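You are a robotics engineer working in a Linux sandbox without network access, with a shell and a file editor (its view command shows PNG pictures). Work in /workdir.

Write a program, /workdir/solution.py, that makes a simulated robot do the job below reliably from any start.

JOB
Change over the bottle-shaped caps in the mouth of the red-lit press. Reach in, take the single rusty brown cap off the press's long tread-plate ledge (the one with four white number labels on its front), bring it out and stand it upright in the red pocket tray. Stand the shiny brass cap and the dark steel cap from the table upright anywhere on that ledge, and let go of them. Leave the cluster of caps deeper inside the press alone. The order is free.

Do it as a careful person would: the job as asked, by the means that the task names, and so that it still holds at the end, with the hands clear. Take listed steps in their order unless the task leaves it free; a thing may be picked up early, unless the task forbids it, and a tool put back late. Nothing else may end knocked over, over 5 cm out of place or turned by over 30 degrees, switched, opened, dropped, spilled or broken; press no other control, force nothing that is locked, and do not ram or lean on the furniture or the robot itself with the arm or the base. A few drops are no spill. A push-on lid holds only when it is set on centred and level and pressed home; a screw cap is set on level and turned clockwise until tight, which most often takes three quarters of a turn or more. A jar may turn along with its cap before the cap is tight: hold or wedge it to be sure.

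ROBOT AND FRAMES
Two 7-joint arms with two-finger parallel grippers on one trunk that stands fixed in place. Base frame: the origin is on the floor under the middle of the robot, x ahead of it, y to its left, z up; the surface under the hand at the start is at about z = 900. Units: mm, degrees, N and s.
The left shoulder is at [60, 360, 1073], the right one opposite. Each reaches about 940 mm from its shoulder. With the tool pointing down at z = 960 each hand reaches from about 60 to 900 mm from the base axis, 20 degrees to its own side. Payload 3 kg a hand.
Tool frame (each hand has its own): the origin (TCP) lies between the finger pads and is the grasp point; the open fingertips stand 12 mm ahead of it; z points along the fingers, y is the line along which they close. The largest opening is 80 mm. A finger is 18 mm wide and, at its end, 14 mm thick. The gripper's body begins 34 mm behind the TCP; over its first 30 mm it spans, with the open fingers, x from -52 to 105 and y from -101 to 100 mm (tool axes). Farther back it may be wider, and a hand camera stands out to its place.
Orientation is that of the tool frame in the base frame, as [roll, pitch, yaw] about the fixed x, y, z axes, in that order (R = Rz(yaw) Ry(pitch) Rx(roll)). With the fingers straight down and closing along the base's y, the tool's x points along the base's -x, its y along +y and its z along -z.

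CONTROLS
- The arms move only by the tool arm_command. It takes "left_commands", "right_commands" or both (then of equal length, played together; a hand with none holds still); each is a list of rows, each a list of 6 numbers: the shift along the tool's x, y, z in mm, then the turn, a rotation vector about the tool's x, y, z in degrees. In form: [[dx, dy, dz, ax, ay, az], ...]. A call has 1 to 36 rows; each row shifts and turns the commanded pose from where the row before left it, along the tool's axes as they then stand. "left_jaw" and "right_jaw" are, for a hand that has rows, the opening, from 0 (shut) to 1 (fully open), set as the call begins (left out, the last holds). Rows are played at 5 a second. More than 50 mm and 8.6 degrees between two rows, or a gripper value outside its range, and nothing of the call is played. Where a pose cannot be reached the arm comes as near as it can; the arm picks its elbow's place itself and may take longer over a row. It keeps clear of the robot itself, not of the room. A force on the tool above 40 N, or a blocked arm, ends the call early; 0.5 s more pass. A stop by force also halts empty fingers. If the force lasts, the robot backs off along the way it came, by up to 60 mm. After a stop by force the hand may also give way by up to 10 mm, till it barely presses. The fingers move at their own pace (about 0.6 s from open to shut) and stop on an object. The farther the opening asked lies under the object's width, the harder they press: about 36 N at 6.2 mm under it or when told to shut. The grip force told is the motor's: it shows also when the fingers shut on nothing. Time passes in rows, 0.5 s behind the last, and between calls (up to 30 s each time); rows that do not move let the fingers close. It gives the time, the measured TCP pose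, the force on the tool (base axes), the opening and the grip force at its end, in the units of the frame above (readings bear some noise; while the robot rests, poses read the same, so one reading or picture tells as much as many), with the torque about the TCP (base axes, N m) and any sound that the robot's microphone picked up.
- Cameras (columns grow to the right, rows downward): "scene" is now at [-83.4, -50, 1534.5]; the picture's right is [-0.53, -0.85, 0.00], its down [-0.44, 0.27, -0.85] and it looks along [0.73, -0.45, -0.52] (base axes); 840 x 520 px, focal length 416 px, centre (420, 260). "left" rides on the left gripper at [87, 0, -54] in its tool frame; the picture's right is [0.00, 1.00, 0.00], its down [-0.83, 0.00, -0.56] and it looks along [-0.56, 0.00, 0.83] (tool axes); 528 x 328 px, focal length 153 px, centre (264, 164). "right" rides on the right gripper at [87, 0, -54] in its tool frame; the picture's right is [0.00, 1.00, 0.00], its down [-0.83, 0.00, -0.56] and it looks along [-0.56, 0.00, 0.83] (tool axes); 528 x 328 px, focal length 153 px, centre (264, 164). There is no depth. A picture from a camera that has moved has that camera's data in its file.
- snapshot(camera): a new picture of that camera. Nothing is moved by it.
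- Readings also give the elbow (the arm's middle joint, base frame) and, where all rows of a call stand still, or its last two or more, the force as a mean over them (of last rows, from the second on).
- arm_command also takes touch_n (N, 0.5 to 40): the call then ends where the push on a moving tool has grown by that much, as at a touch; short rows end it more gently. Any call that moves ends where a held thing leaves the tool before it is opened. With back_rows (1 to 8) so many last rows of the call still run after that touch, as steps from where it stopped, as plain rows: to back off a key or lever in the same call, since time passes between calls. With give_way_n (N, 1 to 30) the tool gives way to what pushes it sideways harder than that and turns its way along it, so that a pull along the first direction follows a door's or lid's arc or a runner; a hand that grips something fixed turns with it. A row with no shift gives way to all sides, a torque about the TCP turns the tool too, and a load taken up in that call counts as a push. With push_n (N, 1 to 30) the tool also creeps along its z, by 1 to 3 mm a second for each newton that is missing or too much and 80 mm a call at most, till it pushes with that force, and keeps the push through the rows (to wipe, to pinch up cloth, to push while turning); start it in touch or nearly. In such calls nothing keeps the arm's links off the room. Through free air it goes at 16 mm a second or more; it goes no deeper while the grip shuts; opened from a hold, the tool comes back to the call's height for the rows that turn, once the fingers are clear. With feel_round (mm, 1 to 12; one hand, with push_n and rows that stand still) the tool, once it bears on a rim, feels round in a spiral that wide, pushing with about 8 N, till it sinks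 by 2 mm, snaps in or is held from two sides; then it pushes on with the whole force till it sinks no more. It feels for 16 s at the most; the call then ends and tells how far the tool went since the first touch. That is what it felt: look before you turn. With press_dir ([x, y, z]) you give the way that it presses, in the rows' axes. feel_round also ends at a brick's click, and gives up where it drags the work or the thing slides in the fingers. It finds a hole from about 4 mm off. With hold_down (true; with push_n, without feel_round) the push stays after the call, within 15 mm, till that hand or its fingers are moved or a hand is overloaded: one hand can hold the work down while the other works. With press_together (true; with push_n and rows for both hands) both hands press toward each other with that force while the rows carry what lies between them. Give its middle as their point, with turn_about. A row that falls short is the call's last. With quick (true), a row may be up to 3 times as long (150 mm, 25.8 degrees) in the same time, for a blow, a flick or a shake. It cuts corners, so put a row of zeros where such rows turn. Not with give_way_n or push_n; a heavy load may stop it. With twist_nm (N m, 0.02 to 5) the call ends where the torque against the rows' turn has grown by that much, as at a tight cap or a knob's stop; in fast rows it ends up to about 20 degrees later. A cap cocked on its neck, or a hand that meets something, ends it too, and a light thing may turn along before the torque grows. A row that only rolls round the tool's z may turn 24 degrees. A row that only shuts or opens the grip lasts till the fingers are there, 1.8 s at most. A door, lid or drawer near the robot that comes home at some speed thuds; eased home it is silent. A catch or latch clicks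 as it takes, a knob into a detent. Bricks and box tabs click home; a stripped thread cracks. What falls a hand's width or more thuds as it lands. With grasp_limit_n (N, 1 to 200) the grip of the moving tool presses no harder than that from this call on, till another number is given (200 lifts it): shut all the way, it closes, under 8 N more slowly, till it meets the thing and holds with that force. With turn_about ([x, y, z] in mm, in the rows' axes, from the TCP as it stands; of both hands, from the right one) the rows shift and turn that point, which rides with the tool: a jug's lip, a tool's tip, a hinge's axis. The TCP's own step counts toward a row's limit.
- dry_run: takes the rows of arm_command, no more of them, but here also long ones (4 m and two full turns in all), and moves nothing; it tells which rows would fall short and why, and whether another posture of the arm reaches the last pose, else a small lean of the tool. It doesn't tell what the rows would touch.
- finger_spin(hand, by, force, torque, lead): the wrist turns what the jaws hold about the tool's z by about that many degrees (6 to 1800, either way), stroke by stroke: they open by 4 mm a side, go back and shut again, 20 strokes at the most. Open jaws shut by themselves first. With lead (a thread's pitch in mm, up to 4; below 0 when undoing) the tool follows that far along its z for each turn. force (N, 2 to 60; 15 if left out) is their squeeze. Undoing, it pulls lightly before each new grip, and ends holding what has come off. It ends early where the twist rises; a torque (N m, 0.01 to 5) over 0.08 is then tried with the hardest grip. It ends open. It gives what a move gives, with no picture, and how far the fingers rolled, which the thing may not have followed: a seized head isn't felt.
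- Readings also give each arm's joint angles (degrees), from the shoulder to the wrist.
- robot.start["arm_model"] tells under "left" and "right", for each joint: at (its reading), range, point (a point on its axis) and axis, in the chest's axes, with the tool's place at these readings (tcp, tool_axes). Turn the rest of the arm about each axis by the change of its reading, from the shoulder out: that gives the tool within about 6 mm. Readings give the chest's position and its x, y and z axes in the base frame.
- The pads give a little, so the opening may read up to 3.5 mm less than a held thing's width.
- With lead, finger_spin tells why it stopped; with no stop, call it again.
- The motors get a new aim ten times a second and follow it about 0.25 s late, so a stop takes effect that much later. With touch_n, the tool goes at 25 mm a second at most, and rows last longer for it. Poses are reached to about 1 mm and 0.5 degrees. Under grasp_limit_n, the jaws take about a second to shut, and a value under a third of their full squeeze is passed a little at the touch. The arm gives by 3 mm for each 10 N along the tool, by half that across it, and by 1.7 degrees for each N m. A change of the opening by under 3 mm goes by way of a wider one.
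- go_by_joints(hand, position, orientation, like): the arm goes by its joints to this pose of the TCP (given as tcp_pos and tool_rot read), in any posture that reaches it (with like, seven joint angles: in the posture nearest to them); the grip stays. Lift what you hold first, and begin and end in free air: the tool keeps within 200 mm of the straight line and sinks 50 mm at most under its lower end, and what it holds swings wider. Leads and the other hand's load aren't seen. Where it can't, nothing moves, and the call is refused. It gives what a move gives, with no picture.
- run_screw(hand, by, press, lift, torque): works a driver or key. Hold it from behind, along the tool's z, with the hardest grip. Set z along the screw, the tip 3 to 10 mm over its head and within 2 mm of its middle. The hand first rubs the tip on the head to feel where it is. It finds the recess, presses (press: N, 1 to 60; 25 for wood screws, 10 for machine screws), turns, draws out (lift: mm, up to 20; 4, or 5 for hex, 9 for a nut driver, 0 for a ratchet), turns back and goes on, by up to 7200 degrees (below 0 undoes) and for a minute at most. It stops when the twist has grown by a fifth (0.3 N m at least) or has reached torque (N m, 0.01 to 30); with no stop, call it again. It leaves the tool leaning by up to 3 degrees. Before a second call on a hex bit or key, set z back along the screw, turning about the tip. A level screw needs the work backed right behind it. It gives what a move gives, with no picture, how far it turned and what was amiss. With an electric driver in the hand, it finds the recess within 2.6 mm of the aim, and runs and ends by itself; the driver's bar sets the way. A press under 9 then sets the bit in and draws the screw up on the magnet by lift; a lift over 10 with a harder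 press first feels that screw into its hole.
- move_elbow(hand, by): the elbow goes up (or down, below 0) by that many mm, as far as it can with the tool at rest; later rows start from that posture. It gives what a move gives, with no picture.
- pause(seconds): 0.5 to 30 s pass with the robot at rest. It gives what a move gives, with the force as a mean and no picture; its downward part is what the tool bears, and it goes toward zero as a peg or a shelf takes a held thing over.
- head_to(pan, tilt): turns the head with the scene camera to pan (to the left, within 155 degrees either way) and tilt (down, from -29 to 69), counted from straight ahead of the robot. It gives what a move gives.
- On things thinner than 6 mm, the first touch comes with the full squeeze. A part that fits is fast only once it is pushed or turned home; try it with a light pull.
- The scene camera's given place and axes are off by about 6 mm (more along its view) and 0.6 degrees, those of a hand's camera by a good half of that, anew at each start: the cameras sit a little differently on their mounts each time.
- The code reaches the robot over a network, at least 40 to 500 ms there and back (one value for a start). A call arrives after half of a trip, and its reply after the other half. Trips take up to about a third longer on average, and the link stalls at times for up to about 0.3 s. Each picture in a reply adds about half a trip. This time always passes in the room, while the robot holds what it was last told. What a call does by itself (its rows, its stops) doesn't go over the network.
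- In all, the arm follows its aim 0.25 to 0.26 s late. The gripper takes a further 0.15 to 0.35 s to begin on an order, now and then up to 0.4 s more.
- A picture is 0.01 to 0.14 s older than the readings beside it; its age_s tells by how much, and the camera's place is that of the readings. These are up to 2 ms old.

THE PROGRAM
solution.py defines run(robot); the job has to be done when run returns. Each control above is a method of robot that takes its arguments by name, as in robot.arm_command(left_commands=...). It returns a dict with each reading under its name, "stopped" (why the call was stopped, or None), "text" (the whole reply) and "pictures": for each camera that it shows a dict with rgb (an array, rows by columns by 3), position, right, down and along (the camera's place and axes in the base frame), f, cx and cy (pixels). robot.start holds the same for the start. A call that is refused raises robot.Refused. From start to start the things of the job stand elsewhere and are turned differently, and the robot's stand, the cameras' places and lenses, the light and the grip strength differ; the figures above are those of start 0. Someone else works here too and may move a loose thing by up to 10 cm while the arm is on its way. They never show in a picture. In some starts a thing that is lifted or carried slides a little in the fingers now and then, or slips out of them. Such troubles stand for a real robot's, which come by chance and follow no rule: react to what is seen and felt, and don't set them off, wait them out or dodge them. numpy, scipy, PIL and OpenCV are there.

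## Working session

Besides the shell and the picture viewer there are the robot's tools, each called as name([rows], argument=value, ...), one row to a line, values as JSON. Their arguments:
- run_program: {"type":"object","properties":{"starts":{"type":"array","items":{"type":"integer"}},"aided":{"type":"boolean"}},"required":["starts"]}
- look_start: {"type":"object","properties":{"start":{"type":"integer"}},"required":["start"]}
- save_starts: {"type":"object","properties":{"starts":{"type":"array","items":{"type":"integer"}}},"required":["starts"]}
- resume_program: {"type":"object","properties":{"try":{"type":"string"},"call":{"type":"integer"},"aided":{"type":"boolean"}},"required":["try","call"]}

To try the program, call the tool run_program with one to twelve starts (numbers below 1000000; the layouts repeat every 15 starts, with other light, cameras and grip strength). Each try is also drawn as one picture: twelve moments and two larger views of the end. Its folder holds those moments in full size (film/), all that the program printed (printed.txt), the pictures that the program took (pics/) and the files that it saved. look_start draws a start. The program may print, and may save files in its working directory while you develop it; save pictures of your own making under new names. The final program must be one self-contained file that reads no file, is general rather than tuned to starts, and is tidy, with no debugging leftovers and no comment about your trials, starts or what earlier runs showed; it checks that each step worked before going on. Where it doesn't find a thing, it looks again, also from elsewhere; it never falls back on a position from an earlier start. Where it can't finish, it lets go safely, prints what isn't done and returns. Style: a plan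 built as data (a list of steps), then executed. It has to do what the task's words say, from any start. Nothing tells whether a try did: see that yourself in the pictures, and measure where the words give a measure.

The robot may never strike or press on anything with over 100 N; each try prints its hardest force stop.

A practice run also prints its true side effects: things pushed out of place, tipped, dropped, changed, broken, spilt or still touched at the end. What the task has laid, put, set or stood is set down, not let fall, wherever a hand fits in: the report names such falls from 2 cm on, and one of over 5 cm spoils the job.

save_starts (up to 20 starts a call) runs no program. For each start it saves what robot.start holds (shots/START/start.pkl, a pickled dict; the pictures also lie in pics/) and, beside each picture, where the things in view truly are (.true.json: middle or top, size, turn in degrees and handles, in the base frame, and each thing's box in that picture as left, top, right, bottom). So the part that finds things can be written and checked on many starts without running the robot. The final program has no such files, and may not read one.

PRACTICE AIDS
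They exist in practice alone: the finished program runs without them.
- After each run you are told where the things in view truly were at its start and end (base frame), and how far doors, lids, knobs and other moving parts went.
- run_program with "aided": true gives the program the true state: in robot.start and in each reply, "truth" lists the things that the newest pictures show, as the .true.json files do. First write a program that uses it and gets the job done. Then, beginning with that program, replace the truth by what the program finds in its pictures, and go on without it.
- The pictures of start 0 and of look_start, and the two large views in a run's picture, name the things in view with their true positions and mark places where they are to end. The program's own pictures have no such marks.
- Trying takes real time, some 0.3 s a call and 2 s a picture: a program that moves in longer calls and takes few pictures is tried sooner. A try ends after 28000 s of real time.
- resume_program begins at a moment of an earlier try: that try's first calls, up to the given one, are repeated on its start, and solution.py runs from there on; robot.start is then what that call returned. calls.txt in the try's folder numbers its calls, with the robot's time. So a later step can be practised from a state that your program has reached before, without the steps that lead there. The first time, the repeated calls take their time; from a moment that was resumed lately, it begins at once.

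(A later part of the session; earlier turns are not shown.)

run_program(starts=[436,437,438,439,440,441,442,443,444,445,446,447])

```text
start 436: the program ran to its end; ended at 447 s after 259 calls; force stops 0; side effects: none; picture: runs/037_start436/film.png
truly, at the start (base frame, mm): rusty cap middle [892.0, -364.0, 1205.0], turned -46.0 degrees; pocket tray middle [317.0, -380.0, 915.0], turned -90.0 degrees; brass master cap middle [322.0, -202.0, 939.0], turned 148.0 degrees; tread plate ledge top [905.0, -50.0, 1166.0], turned -90.0 degrees; stock steel cap middle [347.0, 22.0, 939.0], turned 49.0 degrees; right start button middle [535.0, -305.0, 962.0], slid to -0.0 (shut 0.0, open 4.0)
truly, at the end (base frame, mm): rusty cap middle [350.0, -445.0, 945.0], turned 144.0 degrees; pocket tray middle [317.0, -380.0, 915.0], turned -90.0 degrees; brass master cap middle [875.0, -149.0, 1205.0], turned -32.0 degrees; tread plate ledge top [905.0, -50.0, 1166.0], turned -90.0 degrees; stock steel cap middle [874.0, -300.0, 1205.0], turned 67.0 degrees; right start button middle [535.0, -305.0, 962.0], slid to -0.0 (shut 0.0, open 4.0); pocket tray middle [515.0, -510.0, 915.0], turned -93.0 degrees; scouring sponge middle [497.0, -160.0, 916.0]
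truly, parts that move: right start button slides from 0 (shut) to 4 (open) mm: -0 at the start, -0 to -0 on the way, -0 at the end; gauge plunger slides from 0 (shut) to 32 (open) mm: -0 at the start, -0 to -0 on the way, -0 at the end; parts scale tare button slides from 0 (shut) to 2 (open) mm: -0 at the start, -0 to -0 on the way, -0 at the end; right pin carriage slides from 0 (shut) to 485 (open) mm: 215 at the start, 215 to 215 on the way, 215 at the end; left start button slides from 0 (shut) to 4 (open) mm: -0 at the start, -0 to -0 on the way, -0 at the end
stand the steel cap on the ledge: the fingers are empty
stand the brass cap on the ledge: the fingers are empty
stand the brass cap on the ledge: the fingers are empty
stand the brass cap on the ledge: stopped in row 10 (right hand): the held thing left the tool; the commanded pose is now the measured one
stand the brass cap on the ledge: the fingers are empty
stand the brass cap on the ledge: stopped in row 13 (right hand): the held thing left the tool; the commanded pose is now the measured one
stand the brass cap on the ledge: the fingers are empty
All three caps stand in their places.

start 437: the program ran to its end; ended at 238 s after 128 calls; force stops 0; side effects: none; picture: runs/037_start437/film.png
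truly, at the start (base frame, mm): rusty cap middle [817.0, -343.0, 1205.0], turned -140.0 degrees; pocket tray middle [252.0, -330.0, 915.0], turned -90.0 degrees; brass master cap middle [268.0, -116.0, 939.0], turned 3.0 degrees; tread plate ledge top [855.0, 0.0, 1166.0], turned -90.0 degrees; stock steel cap middle [288.0, 16.0, 939.0], turned 164.0 degrees
truly, at the end (base frame, mm): rusty cap middle [285.0, -392.0, 945.0], turned 26.0 degrees; pocket tray middle [252.0, -330.0, 915.0], turned -90.0 degrees; brass master cap middle [826.0, -101.0, 1205.0], turned 72.0 degrees; tread plate ledge top [855.0, 0.0, 1166.0], turned -90.0 degrees; stock steel cap middle [824.0, -249.0, 1205.0], turned -179.0 degrees; right start button middle [485.0, -255.0, 962.0], slid to -0.0 (shut 0.0, open 4.0); pocket tray middle [450.0, -460.0, 915.0], turned -93.0 degrees; scouring sponge middle [432.0, -110.0, 916.0]
truly, parts that move: right start button slides from 0 (shut) to 4 (open) mm: -0 at the start, -0 to -0 on the way, -0 at the end; parts scale tare button slides from 0 (shut) to 2 (open) mm: -0 at the start, -0 to -0 on the way, -0 at the end; right pin carriage slides from 0 (shut) to 485 (open) mm: 215 at the start, 215 to 215 on the way, 215 at the end; left start button slides from 0 (shut) to 4 (open) mm: -0 at the start, -0 to -0 on the way, -0 at the end
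stand the steel cap on the ledge: the fingers are empty
All three caps stand in their places.

start 438: the program ran to its end; ended at 188 s after 102 calls; force stops 0; side effects: none; picture: runs/037_start438/film.png
truly, at the start (base frame, mm): rusty cap middle [880.0, -410.0, 1205.0], turned -14.0 degrees; pocket tray middle [346.0, -430.0, 915.0], turned -90.0 degrees; brass master cap middle [311.0, -165.0, 939.0], turned -63.0 degrees; tread plate ledge top [855.0, -100.0, 1166.0], turned -90.0 degrees; stock steel cap middle [354.0, -22.0, 939.0], turned -49.0 degrees; left start button middle [485.0, 155.0, 962.0], slid to -0.0 (shut 0.0, open 4.0); right start button middle [485.0, -355.0, 962.0], slid to -0.0 (shut 0.0, open 4.0)
truly, at the end (base frame, mm): rusty cap middle [376.0, -493.0, 945.0], turned -153.0 degrees; pocket tray middle [346.0, -430.0, 915.0], turned -90.0 degrees; brass master cap middle [823.0, -198.0, 1205.0], turned -2.0 degrees; tread plate ledge top [855.0, -100.0, 1166.0], turned -90.0 degrees; stock steel cap middle [825.0, -349.0, 1205.0], turned -30.0 degrees; right start button middle [485.0, -355.0, 962.0], slid to -0.0 (shut 0.0, open 4.0); scouring sponge middle [526.0, -210.0, 916.0]; pocket tray middle [544.0, -560.0, 915.0], turned -93.0 degrees
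truly, parts that move: left start button slides from 0 (shut) to 4 (open) mm: -0 at the start, -0 to -0 on the way, -0 at the end; right start button slides from 0 (shut) to 4 (open) mm: -0 at the start, -0 to -0 on the way, -0 at the end; parts scale tare button slides from 0 (shut) to 2 (open) mm: -0 at the start, -0 to -0 on the way, -0 at the end; right pin carriage slides from 0 (shut) to 485 (open) mm: 215 at the start, 215 to 215 on the way, 215 at the end; right press ram slides from 0 (shut) to 92 (open) mm: 0.1 at the start, 0.1 to 0.1 on the way, 0.1 at the end
All three caps stand in their places.

start 439: the program ran to its end; ended at 177 s after 99 calls; force stops 0; side effects: none; picture: runs/037_start439/film.png
truly, at the start (base frame, mm): rusty cap middle [895.0, -418.0, 1205.0], turned -116.0 degrees; pocket tray middle [287.0, -430.0, 915.0], turned -90.0 degrees; brass master cap middle [283.0, -273.0, 939.0], turned -45.0 degrees; tread plate ledge top [855.0, -100.0, 1166.0], turned -90.0 degrees; stock steel cap middle [320.0, -11.0, 939.0], turned -152.0 degrees
truly, at the end (base frame, mm): rusty cap middle [318.0, -495.0, 945.0], turned 102.0 degrees; pocket tray middle [287.0, -430.0, 915.0], turned -90.0 degrees; brass master cap middle [826.0, -151.0, 1205.0], turned 55.0 degrees; tread plate ledge top [855.0, -100.0, 1166.0], turned -90.0 degrees; stock steel cap middle [828.0, -351.0, 1205.0], turned -142.0 degrees; right start button middle [485.0, -355.0, 962.0], slid to -0.0 (shut 0.0, open 4.0); scouring sponge middle [467.0, -210.0, 916.0]; pocket tray middle [485.0, -560.0, 915.0], turned -93.0 degrees
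truly, parts that move: right start button slides from 0 (shut) to 4 (open) mm: -0 at the start, -0 to -0 on the way, -0 at the end; parts scale tare button slides from 0 (shut) to 2 (open) mm: -0 at the start, -0 to -0 on the way, -0 at the end; right pin carriage slides from 0 (shut) to 485 (open) mm: 215 at the start, 215 to 215 on the way, 215 at the end; left start button slides from 0 (shut) to 4 (open) mm: -0 at the start, -0 to -0 on the way, -0 at the end
All three caps stand in their places.

start 440: the program ran to its end; ended at 189 s after 104 calls; force stops 0; side effects: none; picture: runs/037_start440/film.png
truly, at the start (base frame, mm): rusty cap middle [829.0, -411.0, 1205.0], turned 97.0 degrees; pocket tray middle [363.0, -430.0, 915.0], turned -90.0 degrees; brass master cap middle [365.0, -223.0, 939.0], turned 78.0 degrees; tread plate ledge top [855.0, -100.0, 1166.0], turned -90.0 degrees; stock steel cap middle [388.0, -112.0, 939.0], turned 34.0 degrees; left start button middle [485.0, 155.0, 962.0], slid to -0.0 (shut 0.0, open 4.0)
truly, at the end (base frame, mm): rusty cap middle [394.0, -494.0, 945.0], turned -28.0 degrees; pocket tray middle [363.0, -430.0, 915.0], turned -90.0 degrees; brass master cap middle [826.0, -199.0, 1205.0], turned 169.0 degrees; tread plate ledge top [855.0, -100.0, 1166.0], turned -90.0 degrees; stock steel cap middle [824.0, -349.0, 1205.0], turned 73.0 degrees; right start button middle [485.0, -355.0, 962.0], slid to -0.0 (shut 0.0, open 4.0); scouring sponge middle [543.0, -210.0, 916.0]; pocket tray middle [561.0, -560.0, 915.0], turned -93.0 degrees
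truly, parts that move: left start button slides from 0 (shut) to 4 (open) mm: -0 at the start, -0 to -0 on the way, -0 at the end; right start button slides from 0 (shut) to 4 (open) mm: -0 at the start, -0 to -0 on the way, -0 at the end; parts scale tare button slides from 0 (shut) to 2 (open) mm: -0 at the start, -0 to -0 on the way, -0 at the end; right pin carriage slides from 0 (shut) to 485 (open) mm: 215 at the start, 215 to 215 on the way, 215 at the end; inner right press ram slides from 0 (shut) to 92 (open) mm: 0.1 at the start, 0.1 to 0.1 on the way, 0.1 at the end
All three caps stand in their places.

start 441: the program ran to its end; ended at 209 s after 112 calls; force stops 0; side effects: none; picture: runs/037_start441/film.png
truly, at the start (base frame, mm): rusty cap middle [905.0, 313.0, 1205.0], turned -112.0 degrees; pocket tray middle [316.0, 320.0, 915.0], turned -90.0 degrees; brass master cap middle [298.0, 488.0, 939.0], turned 33.0 degrees; tread plate ledge top [905.0, 650.0, 1166.0], turned -90.0 degrees; stock steel cap middle [339.0, 584.0, 939.0], turned -177.0 degrees; gauge plunger middle [295.0, -90.0, 1152.0], slid to -0.0 (shut 0.0, open 32.0)
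truly, at the end (base frame, mm): rusty cap middle [348.0, 258.0, 945.0], turned 69.0 degrees; pocket tray middle [316.0, 320.0, 915.0], turned -90.0 degrees; brass master cap middle [872.0, 524.0, 1205.0], turned 132.0 degrees; tread plate ledge top [905.0, 650.0, 1166.0], turned -90.0 degrees; stock steel cap middle [874.0, 375.0, 1205.0], turned -117.0 degrees; right start button middle [535.0, 395.0, 962.0], slid to -0.0 (shut 0.0, open 4.0); pocket tray middle [514.0, 190.0, 915.0], turned -93.0 degrees; scouring sponge middle [496.0, 540.0, 916.0]
truly, parts that move: gauge plunger slides from 0 (shut) to 32 (open) mm: -0 at the start, -0 to -0 on the way, -0 at the end; right start button slides from 0 (shut) to 4 (open) mm: -0 at the start, -0 to -0 on the way, -0 at the end; parts scale tare button slides from 0 (shut) to 2 (open) mm: -0 at the start, -0 to -0 on the way, -0 at the end; right pin carriage slides from 0 (shut) to 485 (open) mm: 215 at the start, 215 to 215 on the way, 215 at the end; right press ram slides from 0 (shut) to 92 (open) mm: 0.1 at the start, 0.1 to 0.1 on the way, 0.1 at the end; left start button slides from 0 (shut) to 4 (open) mm: -0 at the start, -0 to -0 on the way, -0 at the end
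All three caps stand in their places.

start 442: the program ran to its end; ended at 215 s after 109 calls; force stops 0; side effects: none; picture: runs/037_start442/film.png
truly, at the start (base frame, mm): rusty cap middle [872.0, -483.0, 1205.0], turned -59.0 degrees; pocket tray middle [289.0, -480.0, 915.0], turned -90.0 degrees; brass master cap middle [290.0, -297.0, 939.0], turned 167.0 degrees; tread plate ledge top [855.0, -150.0, 1166.0], turned -90.0 degrees; stock steel cap middle [321.0, 18.0, 939.0], turned 143.0 degrees
truly, at the end (base frame, mm): rusty cap middle [320.0, -543.0, 945.0], turned 165.0 degrees; pocket tray middle [289.0, -480.0, 915.0], turned -90.0 degrees; brass master cap middle [823.0, -175.0, 1205.0], turned -93.0 degrees; tread plate ledge top [855.0, -150.0, 1166.0], turned -90.0 degrees; stock steel cap middle [824.0, -325.0, 1205.0], turned 153.0 degrees; right start button middle [485.0, -405.0, 962.0], slid to -0.0 (shut 0.0, open 4.0); scouring sponge middle [469.0, -260.0, 916.0]; pocket tray middle [487.0, -610.0, 915.0], turned -93.0 degrees
truly, parts that move: right start button slides from 0 (shut) to 4 (open) mm: -0 at the start, -0 to -0 on the way, -0 at the end; gauge plunger slides from 0 (shut) to 32 (open) mm: -0 at the start, -0 to -0 on the way, -0 at the end; parts scale tare button slides from 0 (shut) to 2 (open) mm: -0 at the start, -0 to -0 on the way, -0 at the end; right pin carriage slides from 0 (shut) to 485 (open) mm: 215 at the start, 215 to 215 on the way, 215 at the end; right press ram slides from 0 (shut) to 92 (open) mm: 0.1 at the start, 0.1 to 0.1 on the way, 0.1 at the end; left start button slides from 0 (shut) to 4 (open) mm: -0 at the start, -0 to -0 on the way, -0 at the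 end
All three caps stand in their places.

start 443: the program ran to its end; ended at 553 s after 309 calls; force stops 0; side effects: none; picture: runs/037_start443/film.png
truly, at the start (base frame, mm): rusty cap middle [917.0, -368.0, 1205.0], turned -128.0 degrees; pocket tray middle [296.0, -380.0, 915.0], turned -90.0 degrees; brass master cap middle [292.0, -161.0, 939.0], turned -10.0 degrees; tread plate ledge top [905.0, -50.0, 1166.0], turned -90.0 degrees; stock steel cap middle [329.0, 158.0, 939.0], turned -79.0 degrees; right start button middle [535.0, -305.0, 962.0], slid to -0.0 (shut 0.0, open 4.0)
truly, at the end (base frame, mm): rusty cap middle [329.0, -444.0, 945.0], turned 42.0 degrees; pocket tray middle [296.0, -380.0, 915.0], turned -90.0 degrees; brass master cap middle [878.0, -147.0, 1205.0], turned 140.0 degrees; tread plate ledge top [905.0, -50.0, 1166.0], turned -90.0 degrees; stock steel cap middle [876.0, -298.0, 1205.0], turned -28.0 degrees; right start button middle [535.0, -305.0, 962.0], slid to -0.0 (shut 0.0, open 4.0); pocket tray middle [494.0, -510.0, 915.0], turned -93.0 degrees; scouring sponge middle [476.0, -160.0, 916.0]
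truly, parts that move: right start button slides from 0 (shut) to 4 (open) mm: -0 at the start, -0 to -0 on the way, -0 at the end; parts scale tare button slides from 0 (shut) to 2 (open) mm: -0 at the start, -0 to -0 on the way, -0 at the end; right pin carriage slides from 0 (shut) to 485 (open) mm: 215 at the start, 215 to 215 on the way, 215 at the end; right press ram slides from 0 (shut) to 92 (open) mm: 0.1 at the start, 0.1 to 0.1 on the way, 0.1 at the end; gauge plunger slides from 0 (shut) to 32 (open) mm: -0 at the start, -0 to -0 on the way, -0 at the end; left start button slides from 0 (shut) to 4 (open) mm: -0 at the start, -0 to -0 on the way, -0 at the end; inner right press ram slides from 0 (shut) to 92 (open) mm: 0.1 at the start, 0.1 to 0.1 on the way, 0.1 at the end
stand the steel cap on the ledge: the fingers are empty
stand the steel cap on the ledge: the fingers are empty
stand the steel cap on the ledge: the fingers are empty
stand the steel cap on the ledge: the fingers are empty
stand the steel cap on the ledge: the fingers are empty
stand the brass cap on the ledge: the fingers are empty
stand the brass cap on the ledge: the fingers are empty
stand the brass cap on the ledge: the fingers are empty
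All three caps stand in their places.

start 444: the program ran to its end; ended at 470 s after 248 calls; force stops 0; side effects: none; picture: runs/037_start444/film.png
truly, at the start (base frame, mm): rusty cap middle [868.0, -413.0, 1205.0], turned 13.0 degrees; pocket tray middle [338.0, -424.0, 915.0], turned 65.0 degrees; brass master cap middle [342.0, -233.0, 939.0], turned -124.0 degrees; tread plate ledge top [855.0, -100.0, 1166.0], turned -90.0 degrees; stock steel cap middle [360.0, -116.0, 939.0], turned -139.0 degrees; left start button middle [485.0, 155.0, 962.0], slid to -0.0 (shut 0.0, open 4.0); right start button middle [485.0, -355.0, 962.0], slid to -0.0 (shut 0.0, open 4.0)
truly, at the end (base frame, mm): rusty cap middle [339.0, -494.0, 945.0], turned 105.0 degrees; pocket tray middle [338.0, -424.0, 915.0], turned 65.0 degrees; brass master cap middle [825.0, -198.0, 1205.0], turned -36.0 degrees; tread plate ledge top [855.0, -100.0, 1166.0], turned -90.0 degrees; stock steel cap middle [827.0, -349.0, 1205.0], turned -78.0 degrees; right start button middle [485.0, -355.0, 962.0], slid to -0.0 (shut 0.0, open 4.0); scouring sponge middle [531.0, -210.0, 916.0]; pocket tray middle [549.0, -560.0, 915.0], turned -93.0 degrees
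truly, parts that move: left start button slides from 0 (shut) to 4 (open) mm: -0 at the start, -0 to -0 on the way, -0 at the end; right start button slides from 0 (shut) to 4 (open) mm: -0 at the start, -0 to -0 on the way, -0 at the end; gauge plunger slides from 0 (shut) to 32 (open) mm: -0 at the start, -0 to -0 on the way, -0 at the end; parts scale tare button slides from 0 (shut) to 2 (open) mm: -0 at the start, -0 to -0 on the way, -0 at the end; right pin carriage slides from 0 (shut) to 485 (open) mm: 215 at the start, 215 to 215 on the way, 215 at the end; right press ram slides from 0 (shut) to 92 (open) mm: 0.1 at the start, 0.1 to 0.1 on the way, 0.1 at the end
stand the rusty cap in the tray: the fingers are empty
stand the brass cap on the ledge: the fingers are empty
stand the brass cap on the ledge: the fingers are empty
All three caps stand in their places.

start 445: the program ran to its end; ended at 330 s after 168 calls; force stops 0; side effects: none; picture: runs/037_start445/film.png
truly, at the start (base frame, mm): rusty cap middle [835.0, -330.0, 1205.0], turned -90.0 degrees; pocket tray middle [279.0, -330.0, 915.0], turned -90.0 degrees; brass master cap middle [267.0, -120.0, 939.0], turned -131.0 degrees; tread plate ledge top [855.0, 0.0, 1166.0], turned -90.0 degrees; stock steel cap middle [311.0, 36.0, 939.0], turned 28.0 degrees; left start button middle [485.0, 255.0, 962.0], slid to -0.0 (shut 0.0, open 4.0); scouring sponge middle [459.0, -110.0, 916.0]
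truly, at the end (base frame, mm): rusty cap middle [312.0, -393.0, 945.0], turned 25.0 degrees; pocket tray middle [279.0, -330.0, 915.0], turned -90.0 degrees; brass master cap middle [824.0, -101.0, 1205.0], turned -65.0 degrees; tread plate ledge top [855.0, 0.0, 1166.0], turned -90.0 degrees; stock steel cap middle [825.0, -250.0, 1205.0], turned 36.0 degrees; right start button middle [485.0, -255.0, 962.0], slid to -0.0 (shut 0.0, open 4.0); pocket tray middle [477.0, -460.0, 915.0], turned -93.0 degrees; scouring sponge middle [459.0, -110.0, 916.0]
truly, parts that move: left start button slides from 0 (shut) to 4 (open) mm: -0 at the start, -0 to -0 on the way, -0 at the end; gauge plunger slides from 0 (shut) to 32 (open) mm: -0 at the start, -0 to -0 on the way, -0 at the end; right start button slides from 0 (shut) to 4 (open) mm: -0 at the start, -0 to -0 on the way, -0 at the end; right pin carriage slides from 0 (shut) to 485 (open) mm: 215 at the start, 215 to 215 on the way, 215 at the end; parts scale tare button slides from 0 (shut) to 2 (open) mm: -0 at the start, -0 to -0 on the way, -0 at the end
stand the rusty cap in the tray: the fingers are empty
All three caps stand in their places.

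start 446: the program ran to its end; ended at 177 s after 100 calls; force stops 0; side effects: none; picture: runs/037_start446/film.png
truly, at the start (base frame, mm): rusty cap middle [912.0, -269.0, 1205.0], turned 47.0 degrees; pocket tray middle [282.0, -280.0, 915.0], turned -90.0 degrees; brass master cap middle [278.0, -72.0, 939.0], turned -82.0 degrees; tread plate ledge top [905.0, 50.0, 1166.0], turned -90.0 degrees; stock steel cap middle [302.0, 102.0, 939.0], turned 37.0 degrees
truly, at the end (base frame, mm): rusty cap middle [310.0, -344.0, 945.0], turned -134.0 degrees; pocket tray middle [282.0, -280.0, 915.0], turned -90.0 degrees; brass master cap middle [878.0, -48.0, 1205.0], turned -12.0 degrees; tread plate ledge top [905.0, 50.0, 1166.0], turned -90.0 degrees; stock steel cap middle [875.0, -199.0, 1205.0], turned 36.0 degrees; right start button middle [535.0, -205.0, 962.0], slid to -0.0 (shut 0.0, open 4.0); pocket tray middle [480.0, -410.0, 915.0], turned -93.0 degrees; gauge plunger middle [295.0, -690.0, 1152.0], slid to -0.0 (shut 0.0, open 32.0); scouring sponge middle [462.0, -60.0, 916.0]
truly, parts that move: gauge plunger slides from 0 (shut) to 32 (open) mm: -0 at the start, -0 to -0 on the way, -0 at the end; right start button slides from 0 (shut) to 4 (open) mm: -0 at the start, -0 to -0 on the way, -0 at the end; right pin carriage slides from 0 (shut) to 485 (open) mm: 215 at the start, 215 to 215 on the way, 215 at the end; parts scale tare button slides from 0 (shut) to 2 (open) mm: -0 at the start, -0 to -0 on the way, -0 at the end; left start button slides from 0 (shut) to 4 (open) mm: -0 at the start, -0 to -0 on the way, -0 at the end; inner right press ram slides from 0 (shut) to 92 (open) mm: 0.1 at the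 start, 0.1 to 0.1 on the way, 0.1 at the end
All three caps stand in their places.

start 447: the program ran to its end; ended at 1080 s after 536 calls; force stops 0; side effects: cap rusty tipped; picture: runs/037_start447/film.png
truly, at the start (base frame, mm): rusty cap middle [879.0, -421.0, 1205.0], turned -102.0 degrees; pocket tray middle [377.0, -430.0, 915.0], turned -90.0 degrees; brass master cap middle [347.0, -255.0, 939.0], turned -112.0 degrees; tread plate ledge top [855.0, -100.0, 1166.0], turned -90.0 degrees; stock steel cap middle [406.0, -75.0, 939.0], turned 64.0 degrees; left start button middle [485.0, 155.0, 962.0], slid to -0.0 (shut 0.0, open 4.0)
truly, at the end (base frame, mm): rusty cap middle [337.0, -509.0, 942.0], turned 75.0 degrees; pocket tray middle [383.0, -451.0, 915.0], turned -89.0 degrees; brass master cap middle [825.0, -340.0, 1205.0], turned -56.0 degrees; tread plate ledge top [855.0, -100.0, 1166.0], turned -90.0 degrees; stock steel cap middle [334.0, -184.0, 939.0], turned 117.0 degrees; right start button middle [485.0, -355.0, 962.0], slid to -0.0 (shut 0.0, open 4.0); scouring sponge middle [557.0, -210.0, 916.0]; pocket tray middle [575.0, -560.0, 915.0], turned -93.0 degrees
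truly, parts that move: left start button slides from 0 (shut) to 4 (open) mm: -0 at the start, -0 to -0 on the way, -0 at the end; right start button slides from 0 (shut) to 4 (open) mm: -0 at the start, -0 to -0 on the way, -0 at the end; gauge plunger slides from 0 (shut) to 32 (open) mm: -0 at the start, -0 to -0 on the way, -0 at the end; parts scale tare button slides from 0 (shut) to 2 (open) mm: -0 at the start, -0 to -0 on the way, -0 at the end; right pin carriage slides from 0 (shut) to 485 (open) mm: 215 at the start, 215 to 215 on the way, 215 at the end; right press ram slides from 0 (shut) to 92 (open) mm: 0.1 at the start, 0.1 to 0.1 on the way, 0.1 at the end; ring lift switch turns from 0 (shut) to 60 (open) degrees: 0 at the start, 0 to 0 on the way, 0 at the end
stand the rusty cap in the tray: the cap is not where it was
stand the rusty cap in the tray: the tray has been moved
stand the rusty cap in the tray: the cap is not where it was
stand the rusty cap in the tray: stopped (right hand): the arm was blocked; the commanded pose is now the measured one
stand the rusty cap in the tray: the arm finds no way there
stand the steel cap on the ledge: the cap is not where it was
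stand the steel cap on the ledge: the cap is not where it was
stand the steel cap on the ledge: the cap is not where it was
stand the steel cap on the ledge: the cap is not where it was
stand the steel cap on the ledge: the cap is not where it was
stand the brass cap on the ledge: the cap is not where it was
stand the brass cap on the ledge: the cap slid in the fingers
check the steel cap: the cap did not come to rest where it should
check the steel cap: the cap is not where it was
check the steel cap: the cap did not come to rest where it should
check the rusty cap: the cap is not where it was
check the rusty cap: the cap is not where it was
check the rusty cap: the arm finds no way there
check the brass cap: the cap is not where it was
check the brass cap: the cap is not where it was
check the brass cap: the cap is not where it was
check the brass cap: the cap is not where it was
Not done: the rusty cap is not known to stand in the tray; the steel cap is not known to stand on the ledge
```

View /workdir/runs/037_start447/film.png

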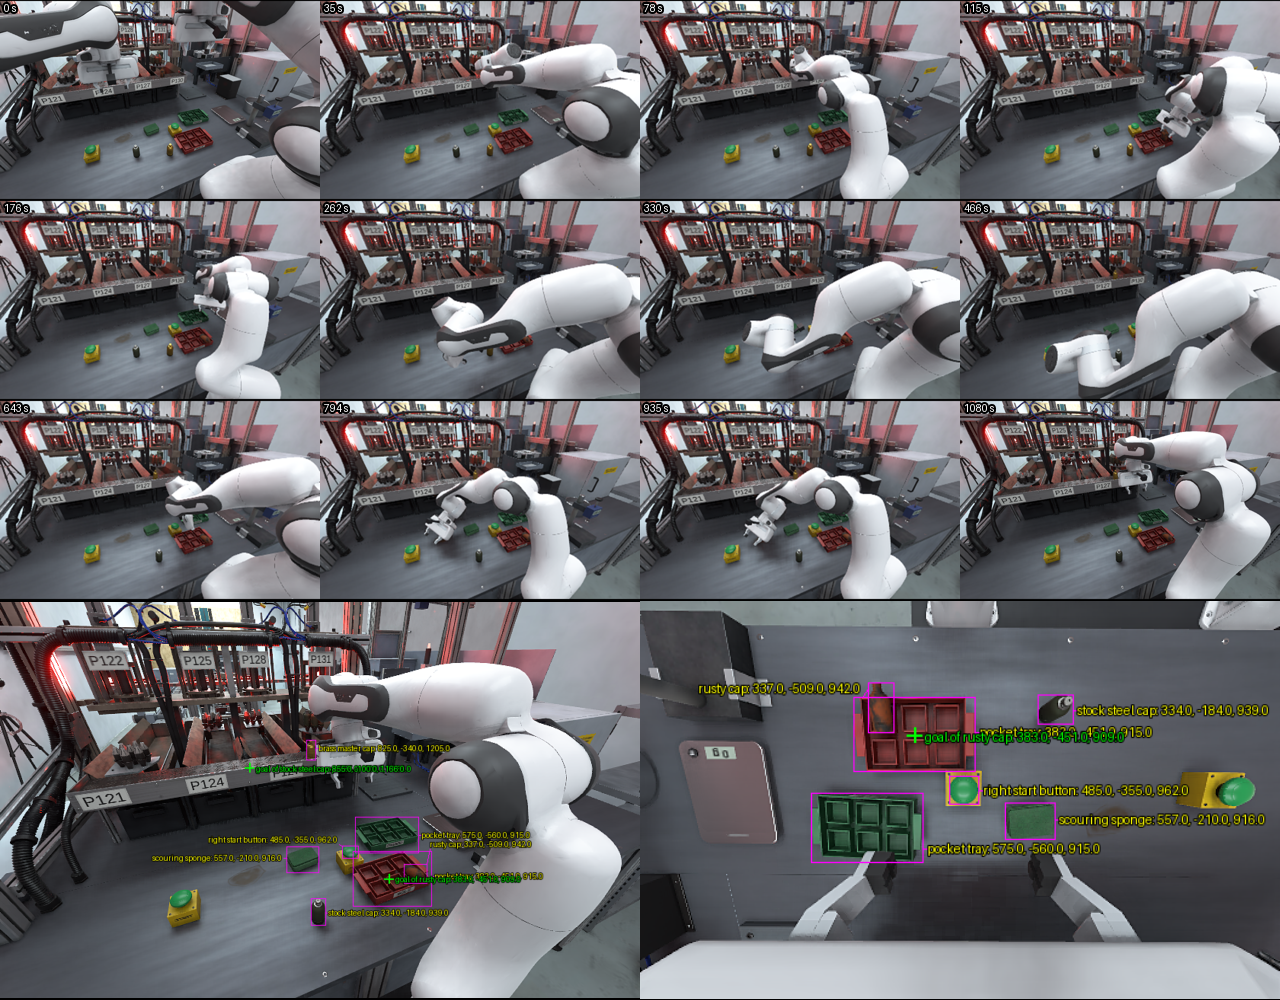

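```bash
cd /workdir/dev && cat src/40_job.py
```

```text
# ---------------------------------------------------------------- the cell

KINDS = {"rusty": "in the tray", "brass": "on the ledge", "steel": "on the ledge"}


class Cell:
    """Where things were last seen."""
    UPRIGHT_BONUS = 0.07

    def __init__(self, tray, ledge):
        self.tray, self.ledge = tray, ledge
        self.caps = {}
        self.clutter = Clutter(tray.origin)

    def spaces(self):
        return [table_space(self.ledge), ledge_space(self.ledge)]

    def caps_but(self, but):
        return [cap for kind, cap in self.caps.items() if kind != but]

    def obstacles(self, but):
        tray = Box.within(self.tray, (*-TRAY_HALF, 0), (*TRAY_HALF, TRAY_HEIGHT))
        return furniture(self.ledge) + [tray, self.clutter] + self.caps_but(but)

    def best_cap(self, view, kind, least, near=None):
        """The likeliest pose of a cap in a view, if it agrees well enough with the picture; else None."""
        found = resting_caps(view, kind, TABLE_Z, table_space(self.ledge))
        if view.camera.origin[2] > LEDGE_Z + CAP_HEIGHT:
            found += [(cap, agreement) for cap, agreement in resting_caps(view, kind, LEDGE_Z, ledge_space(self.ledge))
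                      if abs(self.ledge.into(cap.middle)[0]) < LEDGE_HALF[0] + 8]
        found = [(agreement + self.UPRIGHT_BONUS * cap.upright, cap) for cap, agreement in found
                 if agreement > least and view.shows([cap.middle])[0]
                 and all(other.distance(cap.middle) > 8 for other in start_buttons(self.ledge) + self.caps_but(kind))
                 and (near is None or np.linalg.norm(cap.middle - near) < 150)]
        return max(found, key=itemgetter(0), default=(0, None))[1]

    def notice(self, view, but=None):
        """Takes note of the green things, and of caps that are new or have been moved."""
        self.clutter.update(view)
        for kind in KINDS:
            cap = None if kind == but else self.best_cap(view, kind, 0.74)
            if cap is None:
                continue
            expected = kind == "rusty" and kind not in self.caps and cap.middle[2] > LEDGE_Z
            if self.ledge.into(cap.middle)[0] > -GLOW_REACH and not expected:
                continue    # in the red glow, the steel cap and the rusty one look alike
            well_seen = unit(view.camera.origin - cap.middle)[2] > 0.55 and view.shows([cap.foot, cap.top]).all()
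            if kind not in self.caps or (well_seen and np.linalg.norm(cap.middle - self.caps[kind].middle) > 45):
                self.caps[kind] = cap

    def pockets(self):
        return self.tray.out_of([(x, y, POCKET_Z - TABLE_Z) for x, y in POCKETS])

    def in_place(self, kind):
        cap = self.caps[kind]
        if kind == "rusty":
            offsets = self.pockets() - cap.foot
            return cap.upright and np.hypot(*offsets[:, :2].T).min() < 12 and abs(offsets[0, 2]) < 12
        return cap.upright and (np.abs(self.ledge.into(cap.foot)) < [*LEDGE_HALF - 8, 12]).all()

    def nearest_cap(self, spot, but):
        return min((np.linalg.norm(spot - cap.middle) for cap in self.caps_but(but)), default=np.inf)

    def pocket_spots(self, but):
        """The pockets, as (place, penalty); the best leave room to pick up the other caps."""
        return [(spot, 0.15 * max(260 - self.nearest_cap(spot, but), 0)) for spot in self.pockets()]

    def ledge_spots(self, but, near):
        """Places on the ledge with room for the hand, as (place, penalty); those near its ends are worst."""
        spots = {y: self.ledge.out_of([LEDGE_LANE, y, 0]) for y in range(-400, 401, 25)}
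        return [(spot, 0.02 * abs(spot[1] - near[1]) + 0.08 * max(abs(y) - 250, 0))
                for y, spot in spots.items() if self.nearest_cap(spot, but) > 140]

    def table_spots(self, but, near):
        """The best few places on the table with room around them, as (place, penalty)."""
        spots = self.ledge.out_of(list(product(range(-560, -240, 40), range(-560, 400, 40), [TABLE_Z - LEDGE_Z])))
        free = room(self.obstacles(but)[1:], spots + 15 * UP)
        penalties = 0.3 * np.maximum(130 - free, 0) + 0.05 * np.linalg.norm((spots - near) * LEVEL, axis=1)
        return [(spots[k], penalties[k]) for k in np.argsort(penalties)[:16] if free[k] > 60]

    def lookouts(self, offset):
        """Views (target, azimuth, dip, distance) that together show the ledge and the table, also under the ledge."""
        table = TABLE_Z - LEDGE_Z
        rows = [(-20, 0, (-330, -50, 230), (0, 75, 260)),
                (-500, table, (-480, -200, 80, 330), (180, 88, 330)),
                (-250, table, (-550, -250, 50, 300), (0, 70, 380)),
                (-50, table, (-450, -180, 90), (0, 45, 315))]
        return [(self.ledge.out_of([x, y + offset, z]), *aim) for x, z, ys, aim in rows for y in ys]


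# ----------------------------------------------------------------- the job

class Job:
    """The robot at work. Each public method is a step of the plan and raises Setback if it fails."""
    HEAD_AIMS = [(0, 30), (30, 30), (-15, 30), (15, 40), (-30, 35), (40, 25), (-10, 45), (-55, 35), (55, 35)]
    TRAY_VIEWS = [(180, 88, 330), (110, 85, 210), (250, 85, 210), (180, 65, 228)]
    POCKET_TRIES = (0.0, 2.5, -2.5, 5.0, -5.0)
    EASY_REACH = 820.0

    def __init__(self, robot):
        self.robot = robot
        self.hands = [Hand(robot, side) for side in ("left", "right")]
        self.hand, self.idle = self.hands
        self.main = None        # the hand on the side of the tray
        self.cell = None
        self.kind = None        # the cap that is being worked on
        self.held = None        # its pose in the tool frame, while it is gripped
        self.misses = 0         # how often it has failed to come to rest from this grip
        self.doubt = False      # whether it may have moved since it was seen
        self.retreat = None     # a free pose that the hand can reach in a straight line
        self.fallen = set()     # the caps that have slipped out, and have not been set down since
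        self.given_up = []      # a cap is listed for each step that failed with it
        self.checked = set()    # the caps that were seen in their places after the last grip
        self.search_offsets = cycle((0, 100, -100))

    # ---- moving and looking

    def _planner(self, on_tool, but, extra=()):
        robot = self.idle.arm.as_boxes(self.idle.joints) + [hand.arm.pedestal() for hand in self.hands]
        return Planner(self.hand.arm, on_tool, self.cell.obstacles(but) + robot + self.hand.bumps + list(extra))

    def _go(self, offers, opening=OPEN):
        """Goes to the beginning of the best of some (route, penalty), and returns that route."""
        planner = self._planner(hand_balls(opening), self.kind)
        traveller = self._planner(hand_balls(OPEN, self.held), self.kind if self.held else None, self.cell.spaces())
        for margin, most in ((35, 12), (15, 24)):
            for route, posture in islice(planner.choices(offers, self.hand.joints), most):
                way = traveller.way(self.hand.joints, posture, margin)
                if way:
                    self.retreat = None
                    if all(self.hand.swing(q) for q in way):
                        self.retreat = route[0]
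                        return route
        raise Unreachable("the arm finds no way there")

    def _choose_hand(self, cap):
        """The main hand does the work, unless a cap is far from it and nearer to the other one."""
        spans = {hand: np.linalg.norm(cap.middle - hand.arm.shoulder) for hand in self.hands}
        if self.hand is (self.main if spans[self.main] < self.EASY_REACH else min(spans, key=spans.get)):
            return
        self._go([([self.hand.parking], 0)])
        self.hand, self.idle, self.retreat = self.idle, self.hand, None
        if not self.hand.lens:
            view = self._survey(self.hand.home, 180, 88, 330)
            self.hand.lens = {"grey": table_grey(view, self.hand.home)}

    def _look(self):
        self.hand.rest()
        picture = self.robot.snapshot(camera=self.hand.side)["pictures"][self.hand.side]
        view = View(picture, self.hand.width, **self.hand.lens)
        view.mark_press(self.cell.ledge)
        return view

    def _look_from(self, offers):
        self._go(offers)
        view = self._look()
        if self.hand.lens:
            self.cell.notice(view, but=self.kind)
        return view

    def _survey(self, *aim):
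        """Looks at a place, with the hand outside the spaces where unseen things may stand."""
        return self._look_from([offer for offer in view_routes(*aim) if hand_gap(self.cell.spaces(), offer[0][0]) > 0])

    def _head_views(self):
        for pan, tilt in self.HEAD_AIMS:
            self.robot.head_to(pan=pan, tilt=tilt)
            yield View(self.robot.snapshot(camera="scene")["pictures"]["scene"])

    def _see_tray(self, view):
        tray = find_tray(view, self.cell.tray)
        if tray is None:
            raise Setback("the tray is not where it was")
        self.cell.tray = tray

    def _glimpse_tray(self, view):
        """From close by, too little of the tray may be in sight; its last sighting then stands."""
        with suppress(Setback):
            self._see_tray(view)

    # ---- steps that get to know the cell

    def find_places(self):
        for hand in self.hands:
            hand.glide(hand.parking, step=40)
        tray = ledge = None
        for view in chain([View(self.robot.start["pictures"]["scene"])], self._head_views()):
            tray = tray or spot_tray(view)
            ledge = ledge or match_ledge(view, (650, 1150), (-900, 1100), len(LABELS))
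            if tray and ledge:
                self.hand, self.idle = sorted(self.hands, key=lambda hand: np.linalg.norm(hand.home - tray.origin))
                self.main, self.cell = self.hand, Cell(tray, ledge)
                return
        raise Setback("the tray or the ledge is not to be seen")

    def calibrate_camera(self):
        sightings = []
        for aim in self.TRAY_VIEWS * 3:
            view = self._survey(self.cell.tray.origin, *aim)
            tray = find_tray(view, self.cell.tray)
            if tray is None:
                continue
            self.cell.tray = tray
            sightings = sightings[1 - len(self.TRAY_VIEWS):] + [(view, tray)]
            if len(sightings) < len(self.TRAY_VIEWS):
                continue
            mount, tray, misfit = calibrate(sightings)
            if misfit < 0.3:
                widest = max((view for view, _ in sightings), key=lambda view: view.camera.origin[2])
                widest.grey = table_grey(widest, tray.origin)
                self.hand.lens = {"mount": mount, "grey": widest.grey}
                self.cell.tray = tray
                self.cell.notice(widest)
                return
        raise Setback("the views of the tray do not agree")

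    def measure_ledge(self):
        shoulder = self.cell.ledge.into(self.hand.arm.shoulder)[1]
        for offset in (0, 150, -150):
            target = self.cell.ledge.out_of([-20, np.clip(shoulder + offset, -270, 270), 0])
            view = self._survey(target, 0, 50, 330, 20)
            ledge = find_ledge(view, self.cell.ledge)
            if ledge is not None:
                self.cell.ledge = ledge
                self.cell.caps.pop("rusty", None)   # only now can it be told from the brown things behind the ledge
                view.mark_press(ledge)
                self.cell.notice(view)
                return
        raise Setback("the labels of the ledge are not to be seen")

    # ---- finding a cap

    def _close_views(self, cap, dip):
        return close_view_routes(cap.middle, self.cell.obstacles(self.kind), 0, dip)

    def _inspect(self, near):
        """A cap's pose from two close views, or None if it is not there."""
        self._choose_hand(near)
        first = self._look_from(self._close_views(near, 85))
        near = self.cell.best_cap(first, self.kind, 0.5, near.middle)
        if near is None:
            return None
        sight = unit(first.camera.origin - near.middle)
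        second = self._look_from([(route, penalty) for route, penalty in self._close_views(near, 50)
                                  if 0.5 < unit(route[0].out_of(HAND_CAMERA.origin) - near.middle) @ sight < 0.85])
        cap, agreement = cap_from_views([first, second], self.kind, near)
        return settled(cap) if agreement > 0.56 else None

    def _search(self, near):
        """Looks over the table and the ledge, beginning near a place."""
        lookouts = self.cell.lookouts(next(self.search_offsets))
        for aim in sorted(lookouts, key=lambda aim: np.linalg.norm(aim[0] - near)):
            with suppress(Unreachable):
                rough = self.cell.best_cap(self._survey(*aim), self.kind, 0.62)
                cap = rough and self._inspect(rough)
                if cap:
                    return cap
        raise Setback("it is nowhere to be seen")

    def _locate(self):
        """Makes sure that the pose of the cap is known well enough to plan a grasp."""
        cap = self.cell.caps.get(self.kind)
        if cap is None or self.doubt or not cap.upright:
            near = self.hand.pose.origin if cap is None else cap.middle
            self.cell.caps.pop(self.kind, None)
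            self.cell.caps[self.kind] = (cap and self._inspect(cap)) or self._search(near)
        self.doubt = False

    def _still_there(self, view, cap):
        """A cap as it is seen now, if it is about where and how it was; else the new sighting is noted."""
        if cap.upright:
            seen = self.cell.best_cap(view, self.kind, 0.55, cap.middle)
        else:
            seen, agreement = fit_cap([Patch(view, self.kind, cap.middle)], cap, SLIDES_AND_SWIVELS)
            seen = seen if agreement > 0.6 else None
        if seen is not None:
            self.cell.caps[self.kind] = seen
            if seen.axis @ cap.axis > 0.95 and np.linalg.norm((seen.foot - cap.foot) * LEVEL) < 15:
                return cap.shifted((seen.foot - cap.foot) * LEVEL)
        raise Setback("the cap is not where it was")

    # ---- handling a cap

    def _close_on_standing(self, cap, grasp):
        """Goes round an upright cap, centres on it by its bore and grips it; returns its pose in the hand."""
        self.hand.glide(grasp, step=15)
        top = find_top(self._look(), cap, 10)
        if top is None:
            raise Setback("the cap does not stand between the fingers")
        self.hand.glide(grasp.shifted(top - cap.top), step=5)
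        self.hand.grip()
        return cap.shifted(top - cap.top).into(self.hand.pose)

    def _close_on_lying(self, cap, grasp, opening):
        """Feels its way round a lying cap and grips it; returns its pose in the hand."""
        self.hand.set_jaw(opening)
        self.hand.glide(grasp.shifted(45 * unit(self.hand.pose.origin - grasp.origin)), step=15)
        if self.hand.creep(grasp, 3.0) and np.linalg.norm(self.hand.pose.origin - grasp.origin) > 5:
            raise Setback("the fingers met something beside the cap")
        self.hand.grip()
        return squared(cap.into(self.hand.pose))

    def _go_to_grasp(self, cap):
        """Goes to where the best grasp of a cap begins; returns its route, and the opening that it needs."""
        around = self.cell.obstacles(self.kind), self.cell.ledge
        if cap.upright:
            return self._go(grasp_routes(cap, standing_grasps(cap, self.kind), *around)), OPEN
        for skew, opening in LYING_GRIPS:
            with suppress(Unreachable):
                grasps = lying_grasps(cap, self.kind, skew, opening)
                return self._go(grasp_routes(cap, grasps, *around), opening), opening
        raise Unreachable("the fingers cannot get round the cap")

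    def _pick(self):
        cap = self.cell.caps[self.kind]
        self._choose_hand(cap)
        (hover, grasp, drawn, lifted, *away), opening = self._go_to_grasp(cap)
        view = self._look()
        self.cell.notice(view, but=self.kind)
        seen = self._still_there(view, cap)
        aim = grasp.shifted(seen.foot - cap.foot)
        self.checked.clear()
        self.misses = 0
        try:
            self.held = self._close_on_standing(seen, aim) if cap.upright else self._close_on_lying(seen, aim, opening)
        except Setback:
            self.hand.set_jaw(opening)
            self.hand.glide(hover)
            raise
        gripped = self.hand.pose
        if self.cell.in_place(self.kind):   # it fell there, and only has to be set down properly
            self.hand.glide(gripped.shifted(10 * UP), step=10)
            self.hand.creep(gripped.shifted(-6 * UP))
            return self._release()
        draw, lift = drawn.origin - grasp.origin, lifted.origin - grasp.origin
        try:
            self.hand.glide(gripped.shifted(draw * UP), gripped.shifted(draw), gripped.shifted(lift))
        except Setback:
            self.retreat = hover.shifted((self.hand.pose.origin - grasp.origin) * LEVEL)
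            raise
        self.retreat = away[0]
        self.hand.glide(*away, step=25)
        self._check_hold()

    def _nudge(self):
        """Pushes a lying cap out of a place where the fingers cannot get round it."""
        cap = self.cell.caps[self.kind]
        self.cell.clutter.make_way(cap)
        obstacles = self.cell.obstacles(self.kind) + brinks(self.cell.ledge)
        hover, start, end, _ = self._go(nudge_routes(cap, obstacles, self.hand.home), SHUT)
        seen = self._still_there(self._look(), cap)
        self.doubt = True
        self.hand.set_jaw(SHUT)
        if not self.hand.creep(start.shifted(seen.foot - cap.foot), 5.0):
            if start.origin[2] > cap.middle[2] + CAP_RADIUS + RAKE_HOVER:
                self.hand.creep(self.hand.pose.shifted(-2 * RAKE_HOVER * UP), 1.0)
                self.hand.glide(self.hand.pose.shifted(-RAKE_BITE * UP))
            began = self.hand.pose
            self.hand.creep(began.shifted(end.origin - start.origin), 5.0, touch=15.0)
            self.cell.caps[self.kind] = seen.shifted((self.hand.pose.origin - began.origin) * LEVEL / 2)
            self.hand.glide(self.hand.pose.shifted(15 * UP), step=10)
            hover = hover.shifted(self.hand.pose.origin - start.origin)
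        self.hand.glide(hover)
        self.hand.set_jaw(OPEN)

    def _check_hold(self):
        """Looks at how the cap sits in the fingers, and returns that view."""
        view = self._look()
        if 20 < standing_tilt(self.held) < 80:
            self.held = held_cap(view, self.kind, self.hand.pose, self.held) or self.held
        return view

    def _hover(self, offers, tray_matters=False):
        """Carries the cap to just above where it is to be set down; returns the pose for that."""
        *lead, above, pose = self._go([(route, penalty + 0.2 * exposure(route[0].origin, self.cell.ledge))
                                       for route, penalty in offers])
        before = self.held
        view = self._check_hold()
        self.cell.notice(view, but=self.kind)
        if tray_matters:
            was = self.cell.tray.origin
            self._see_tray(view)
            if np.linalg.norm(self.cell.tray.origin - was) > 8:
                raise Setback("the tray has been moved")
        if self.held.axis @ before.axis < 0.997 or np.linalg.norm(self.held.foot - before.foot) > 8:
            raise Slip("the cap slid in the fingers")
        self.retreat = lead[-1]
        self.hand.glide(*lead[1:], above, step=25)
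        return pose

    def _touch_down(self, level, slack):
        """Lowers the cap till it touches; tells whether that was within so many mm of a level."""
        def height():
            cap = self.held.out_of(self.hand.pose)
            return min(cap.foot[2], cap.top[2]) - CAP_RADIUS * np.hypot(*cap.axis[:2]) - level

        touched = self.hand.creep(self.hand.pose.shifted(-(height() + slack + 6) * UP))
        return touched and abs(height()) < slack

    def _release(self):
        """Lets go and draws back; a cap that should stand is looked at."""
        cap = settled(self.held.out_of(self.hand.pose))
        self.cell.caps[self.kind], self.held = cap, None
        self.fallen.discard(self.kind)
        self.hand.set_jaw(OPEN)
        self.hand.glide(backed(self.hand.pose))
        if cap.upright:
            self._still_there(self._look(), cap)

    def _put_in_tray(self):
        pose = self._hover(standing_routes(self.held, self.cell.pocket_spots(self.kind)), tray_matters=True)
        for offset in self.POCKET_TRIES:
            self._glimpse_tray(self._check_hold())
            foot = self.held.out_of(self.hand.pose).foot
            shift = min((self.cell.pockets() - foot) * LEVEL, key=np.linalg.norm)
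            above = self.hand.pose.shifted(shift + offset * unit(pose.axes[:, 2] * LEVEL))
            self.hand.glide(above, step=5)
            if self._touch_down(POCKET_Z, 10):
                self._glimpse_tray(self._look())
                self.cell.caps[self.kind] = self.held.out_of(self.hand.pose)
                if self.cell.in_place(self.kind):
                    return self._release()
            self.hand.glide(above, step=10)
        self.misses += 1
        raise Setback("the cap does not go into a pocket")

    def _put_on_level(self, level, offers):
        self._hover(offers)
        above = self.hand.pose
        if not self._touch_down(level, 16):
            self.hand.glide(above, step=10)
            self.misses += 1
            raise Setback("the cap did not come to rest where it should")
        self._release()

    def _put_on_ledge(self):
        spots = self.cell.ledge_spots(self.kind, self.hand.arm.shoulder)
        self._put_on_level(LEDGE_Z, ledge_routes(self.held, spots, self.cell.ledge))

    def _put_on_table(self):
        """Stands the cap on the table, or else lays it there, to be gripped anew."""
        spots = self.cell.table_spots(self.kind, (self.hand.home + self.main.home) / 2)
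        if regrips_needed(self.held, self.kind) < 2 and self.misses < 2:
            with suppress(Unreachable):
                return self._put_on_level(TABLE_Z, standing_routes(self.held, spots))
        self._put_on_level(TABLE_Z, laying_routes(self.held, spots))

    def _put(self):
        if regrips_needed(self.held, self.kind) == 0 and not self.misses:
            with suppress(Unreachable):
                if self.kind != "rusty":
                    return self._put_on_ledge()
                if self.hand is self.main:
                    return self._put_in_tray()
        self._put_on_table()

    # ---- steps that do the work

    def move_cap(self, kind):
        self.kind = kind
        for _ in range(14):
            if self.held is not None:
                self._put()
                continue
            self._locate()
            if self.cell.in_place(kind) and kind not in self.fallen:
                return
            try:
                self._pick()
            except Unreachable:
                if self.cell.caps[kind].upright:
                    raise
                self._nudge()
        raise Setback("it takes too many grips")

    def check_cap(self, kind):
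        """Looks at a cap once more, and puts it right if need be."""
        if kind in self.checked or self.given_up.count(kind) > 1:
            return
        self.kind = kind
        if self.held is None and not self.doubt and kind in self.cell.caps and self.cell.in_place(kind):
            self._choose_hand(self.cell.caps[kind])
            view = self._look_from(self._close_views(self.cell.caps[kind], 70))
            if kind == "rusty":
                self._see_tray(view)
            self._still_there(view, self.cell.caps[kind])
        self.move_cap(kind)
        self.checked.add(kind)

    def clear_hand(self):
        self.kind = None
        self._go(view_routes(self.hand.home, 180, 88, 400))

    def recover(self):
        """Gets ready to try a step again."""
        if not self.hand.holding:
            if self.held is not None:
                self.held = None
                self.cell.caps.pop(self.kind, None)
                self.fallen.add(self.kind)
            self.hand.gripping = False
            if self.retreat is not None:
                with suppress(Setback):
                    self.hand.glide(self.retreat)
            self.hand.set_jaw(OPEN)
        self.doubt = self.held is None

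    def give_up(self):
        """Ends a step that has failed, and sets down what the hand still holds."""
        self.given_up.append(self.kind)
        if self.held is not None:
            with suppress(Setback):
                self._put_on_table()
        if self.held is not None:
            with suppress(Setback):
                self.hand.creep(self.hand.pose.shifted((TABLE_Z - self.hand.pose.origin[2]) * UP))
                self._release()
        self.recover()
        self.doubt = False


def settled(cap):
    """A cap that nearly stands or lies on the table or on the ledge does so exactly."""
    if cap.upright:
        axis, height, within = UP, CAP_HEIGHT / 2, 12
    elif abs(cap.axis[2]) < 0.2:
        axis, height, within = unit(cap.axis * LEVEL), CAP_RADIUS, 7
    else:
        return cap
    sinks = np.array([TABLE_Z, LEDGE_Z]) + height - cap.middle[2]
    sink = next(iter(sinks[np.abs(sinks) < within]), 0)
    return Cap.around(cap.middle + sink * UP, axis)


# ---------------------------------------------------------------- the plan

@dataclass
class Step:
    what: str
    action: Callable
    arguments: tuple = ()
    tries: int = 5
    vital: bool = False


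MOST_SLIPS = 20
MOVES = [Step(f"stand the {kind} cap {KINDS[kind]}", Job.move_cap, (kind,)) for kind in ("rusty", "steel", "brass")]
CHECKS = [Step(f"check the {kind} cap", Job.check_cap, (kind,), tries=3) for kind in ("brass", "steel", "rusty")]
PLAN = [
    Step("find the tray and the ledge", Job.find_places, tries=2, vital=True),
    Step("calibrate the hand's camera on the tray", Job.calibrate_camera, tries=3, vital=True),
    Step("measure the ledge", Job.measure_ledge, tries=2, vital=True),
    *MOVES,
    *CHECKS * 3,    # the later rounds look again only if a cap had to be put right in between
    Step("take the hand clear", Job.clear_hand, tries=2),
]


def carry_out(job, step):
    """Tries a step till it works; tells whether it did."""
    failures = slips = 0
    while failures < step.tries and slips < MOST_SLIPS:
        try:
            step.action(job, *step.arguments)
            return True
        except Setback as setback:
            print(f"{step.what}: {setback}")
            slips += isinstance(setback, Slip)
            failures += not isinstance(setback, Slip)
            job.recover()
    job.give_up()
    return False


def run(robot):
    job = Job(robot)
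    for step in PLAN:
        if not carry_out(job, step) and step.vital:
            break
    undone = [f"the {kind} cap is not known to stand {KINDS[kind]}" for kind in KINDS if kind not in job.checked]
    print("Not done: " + "; ".join(undone) if undone else "All three caps stand in their places.")
```

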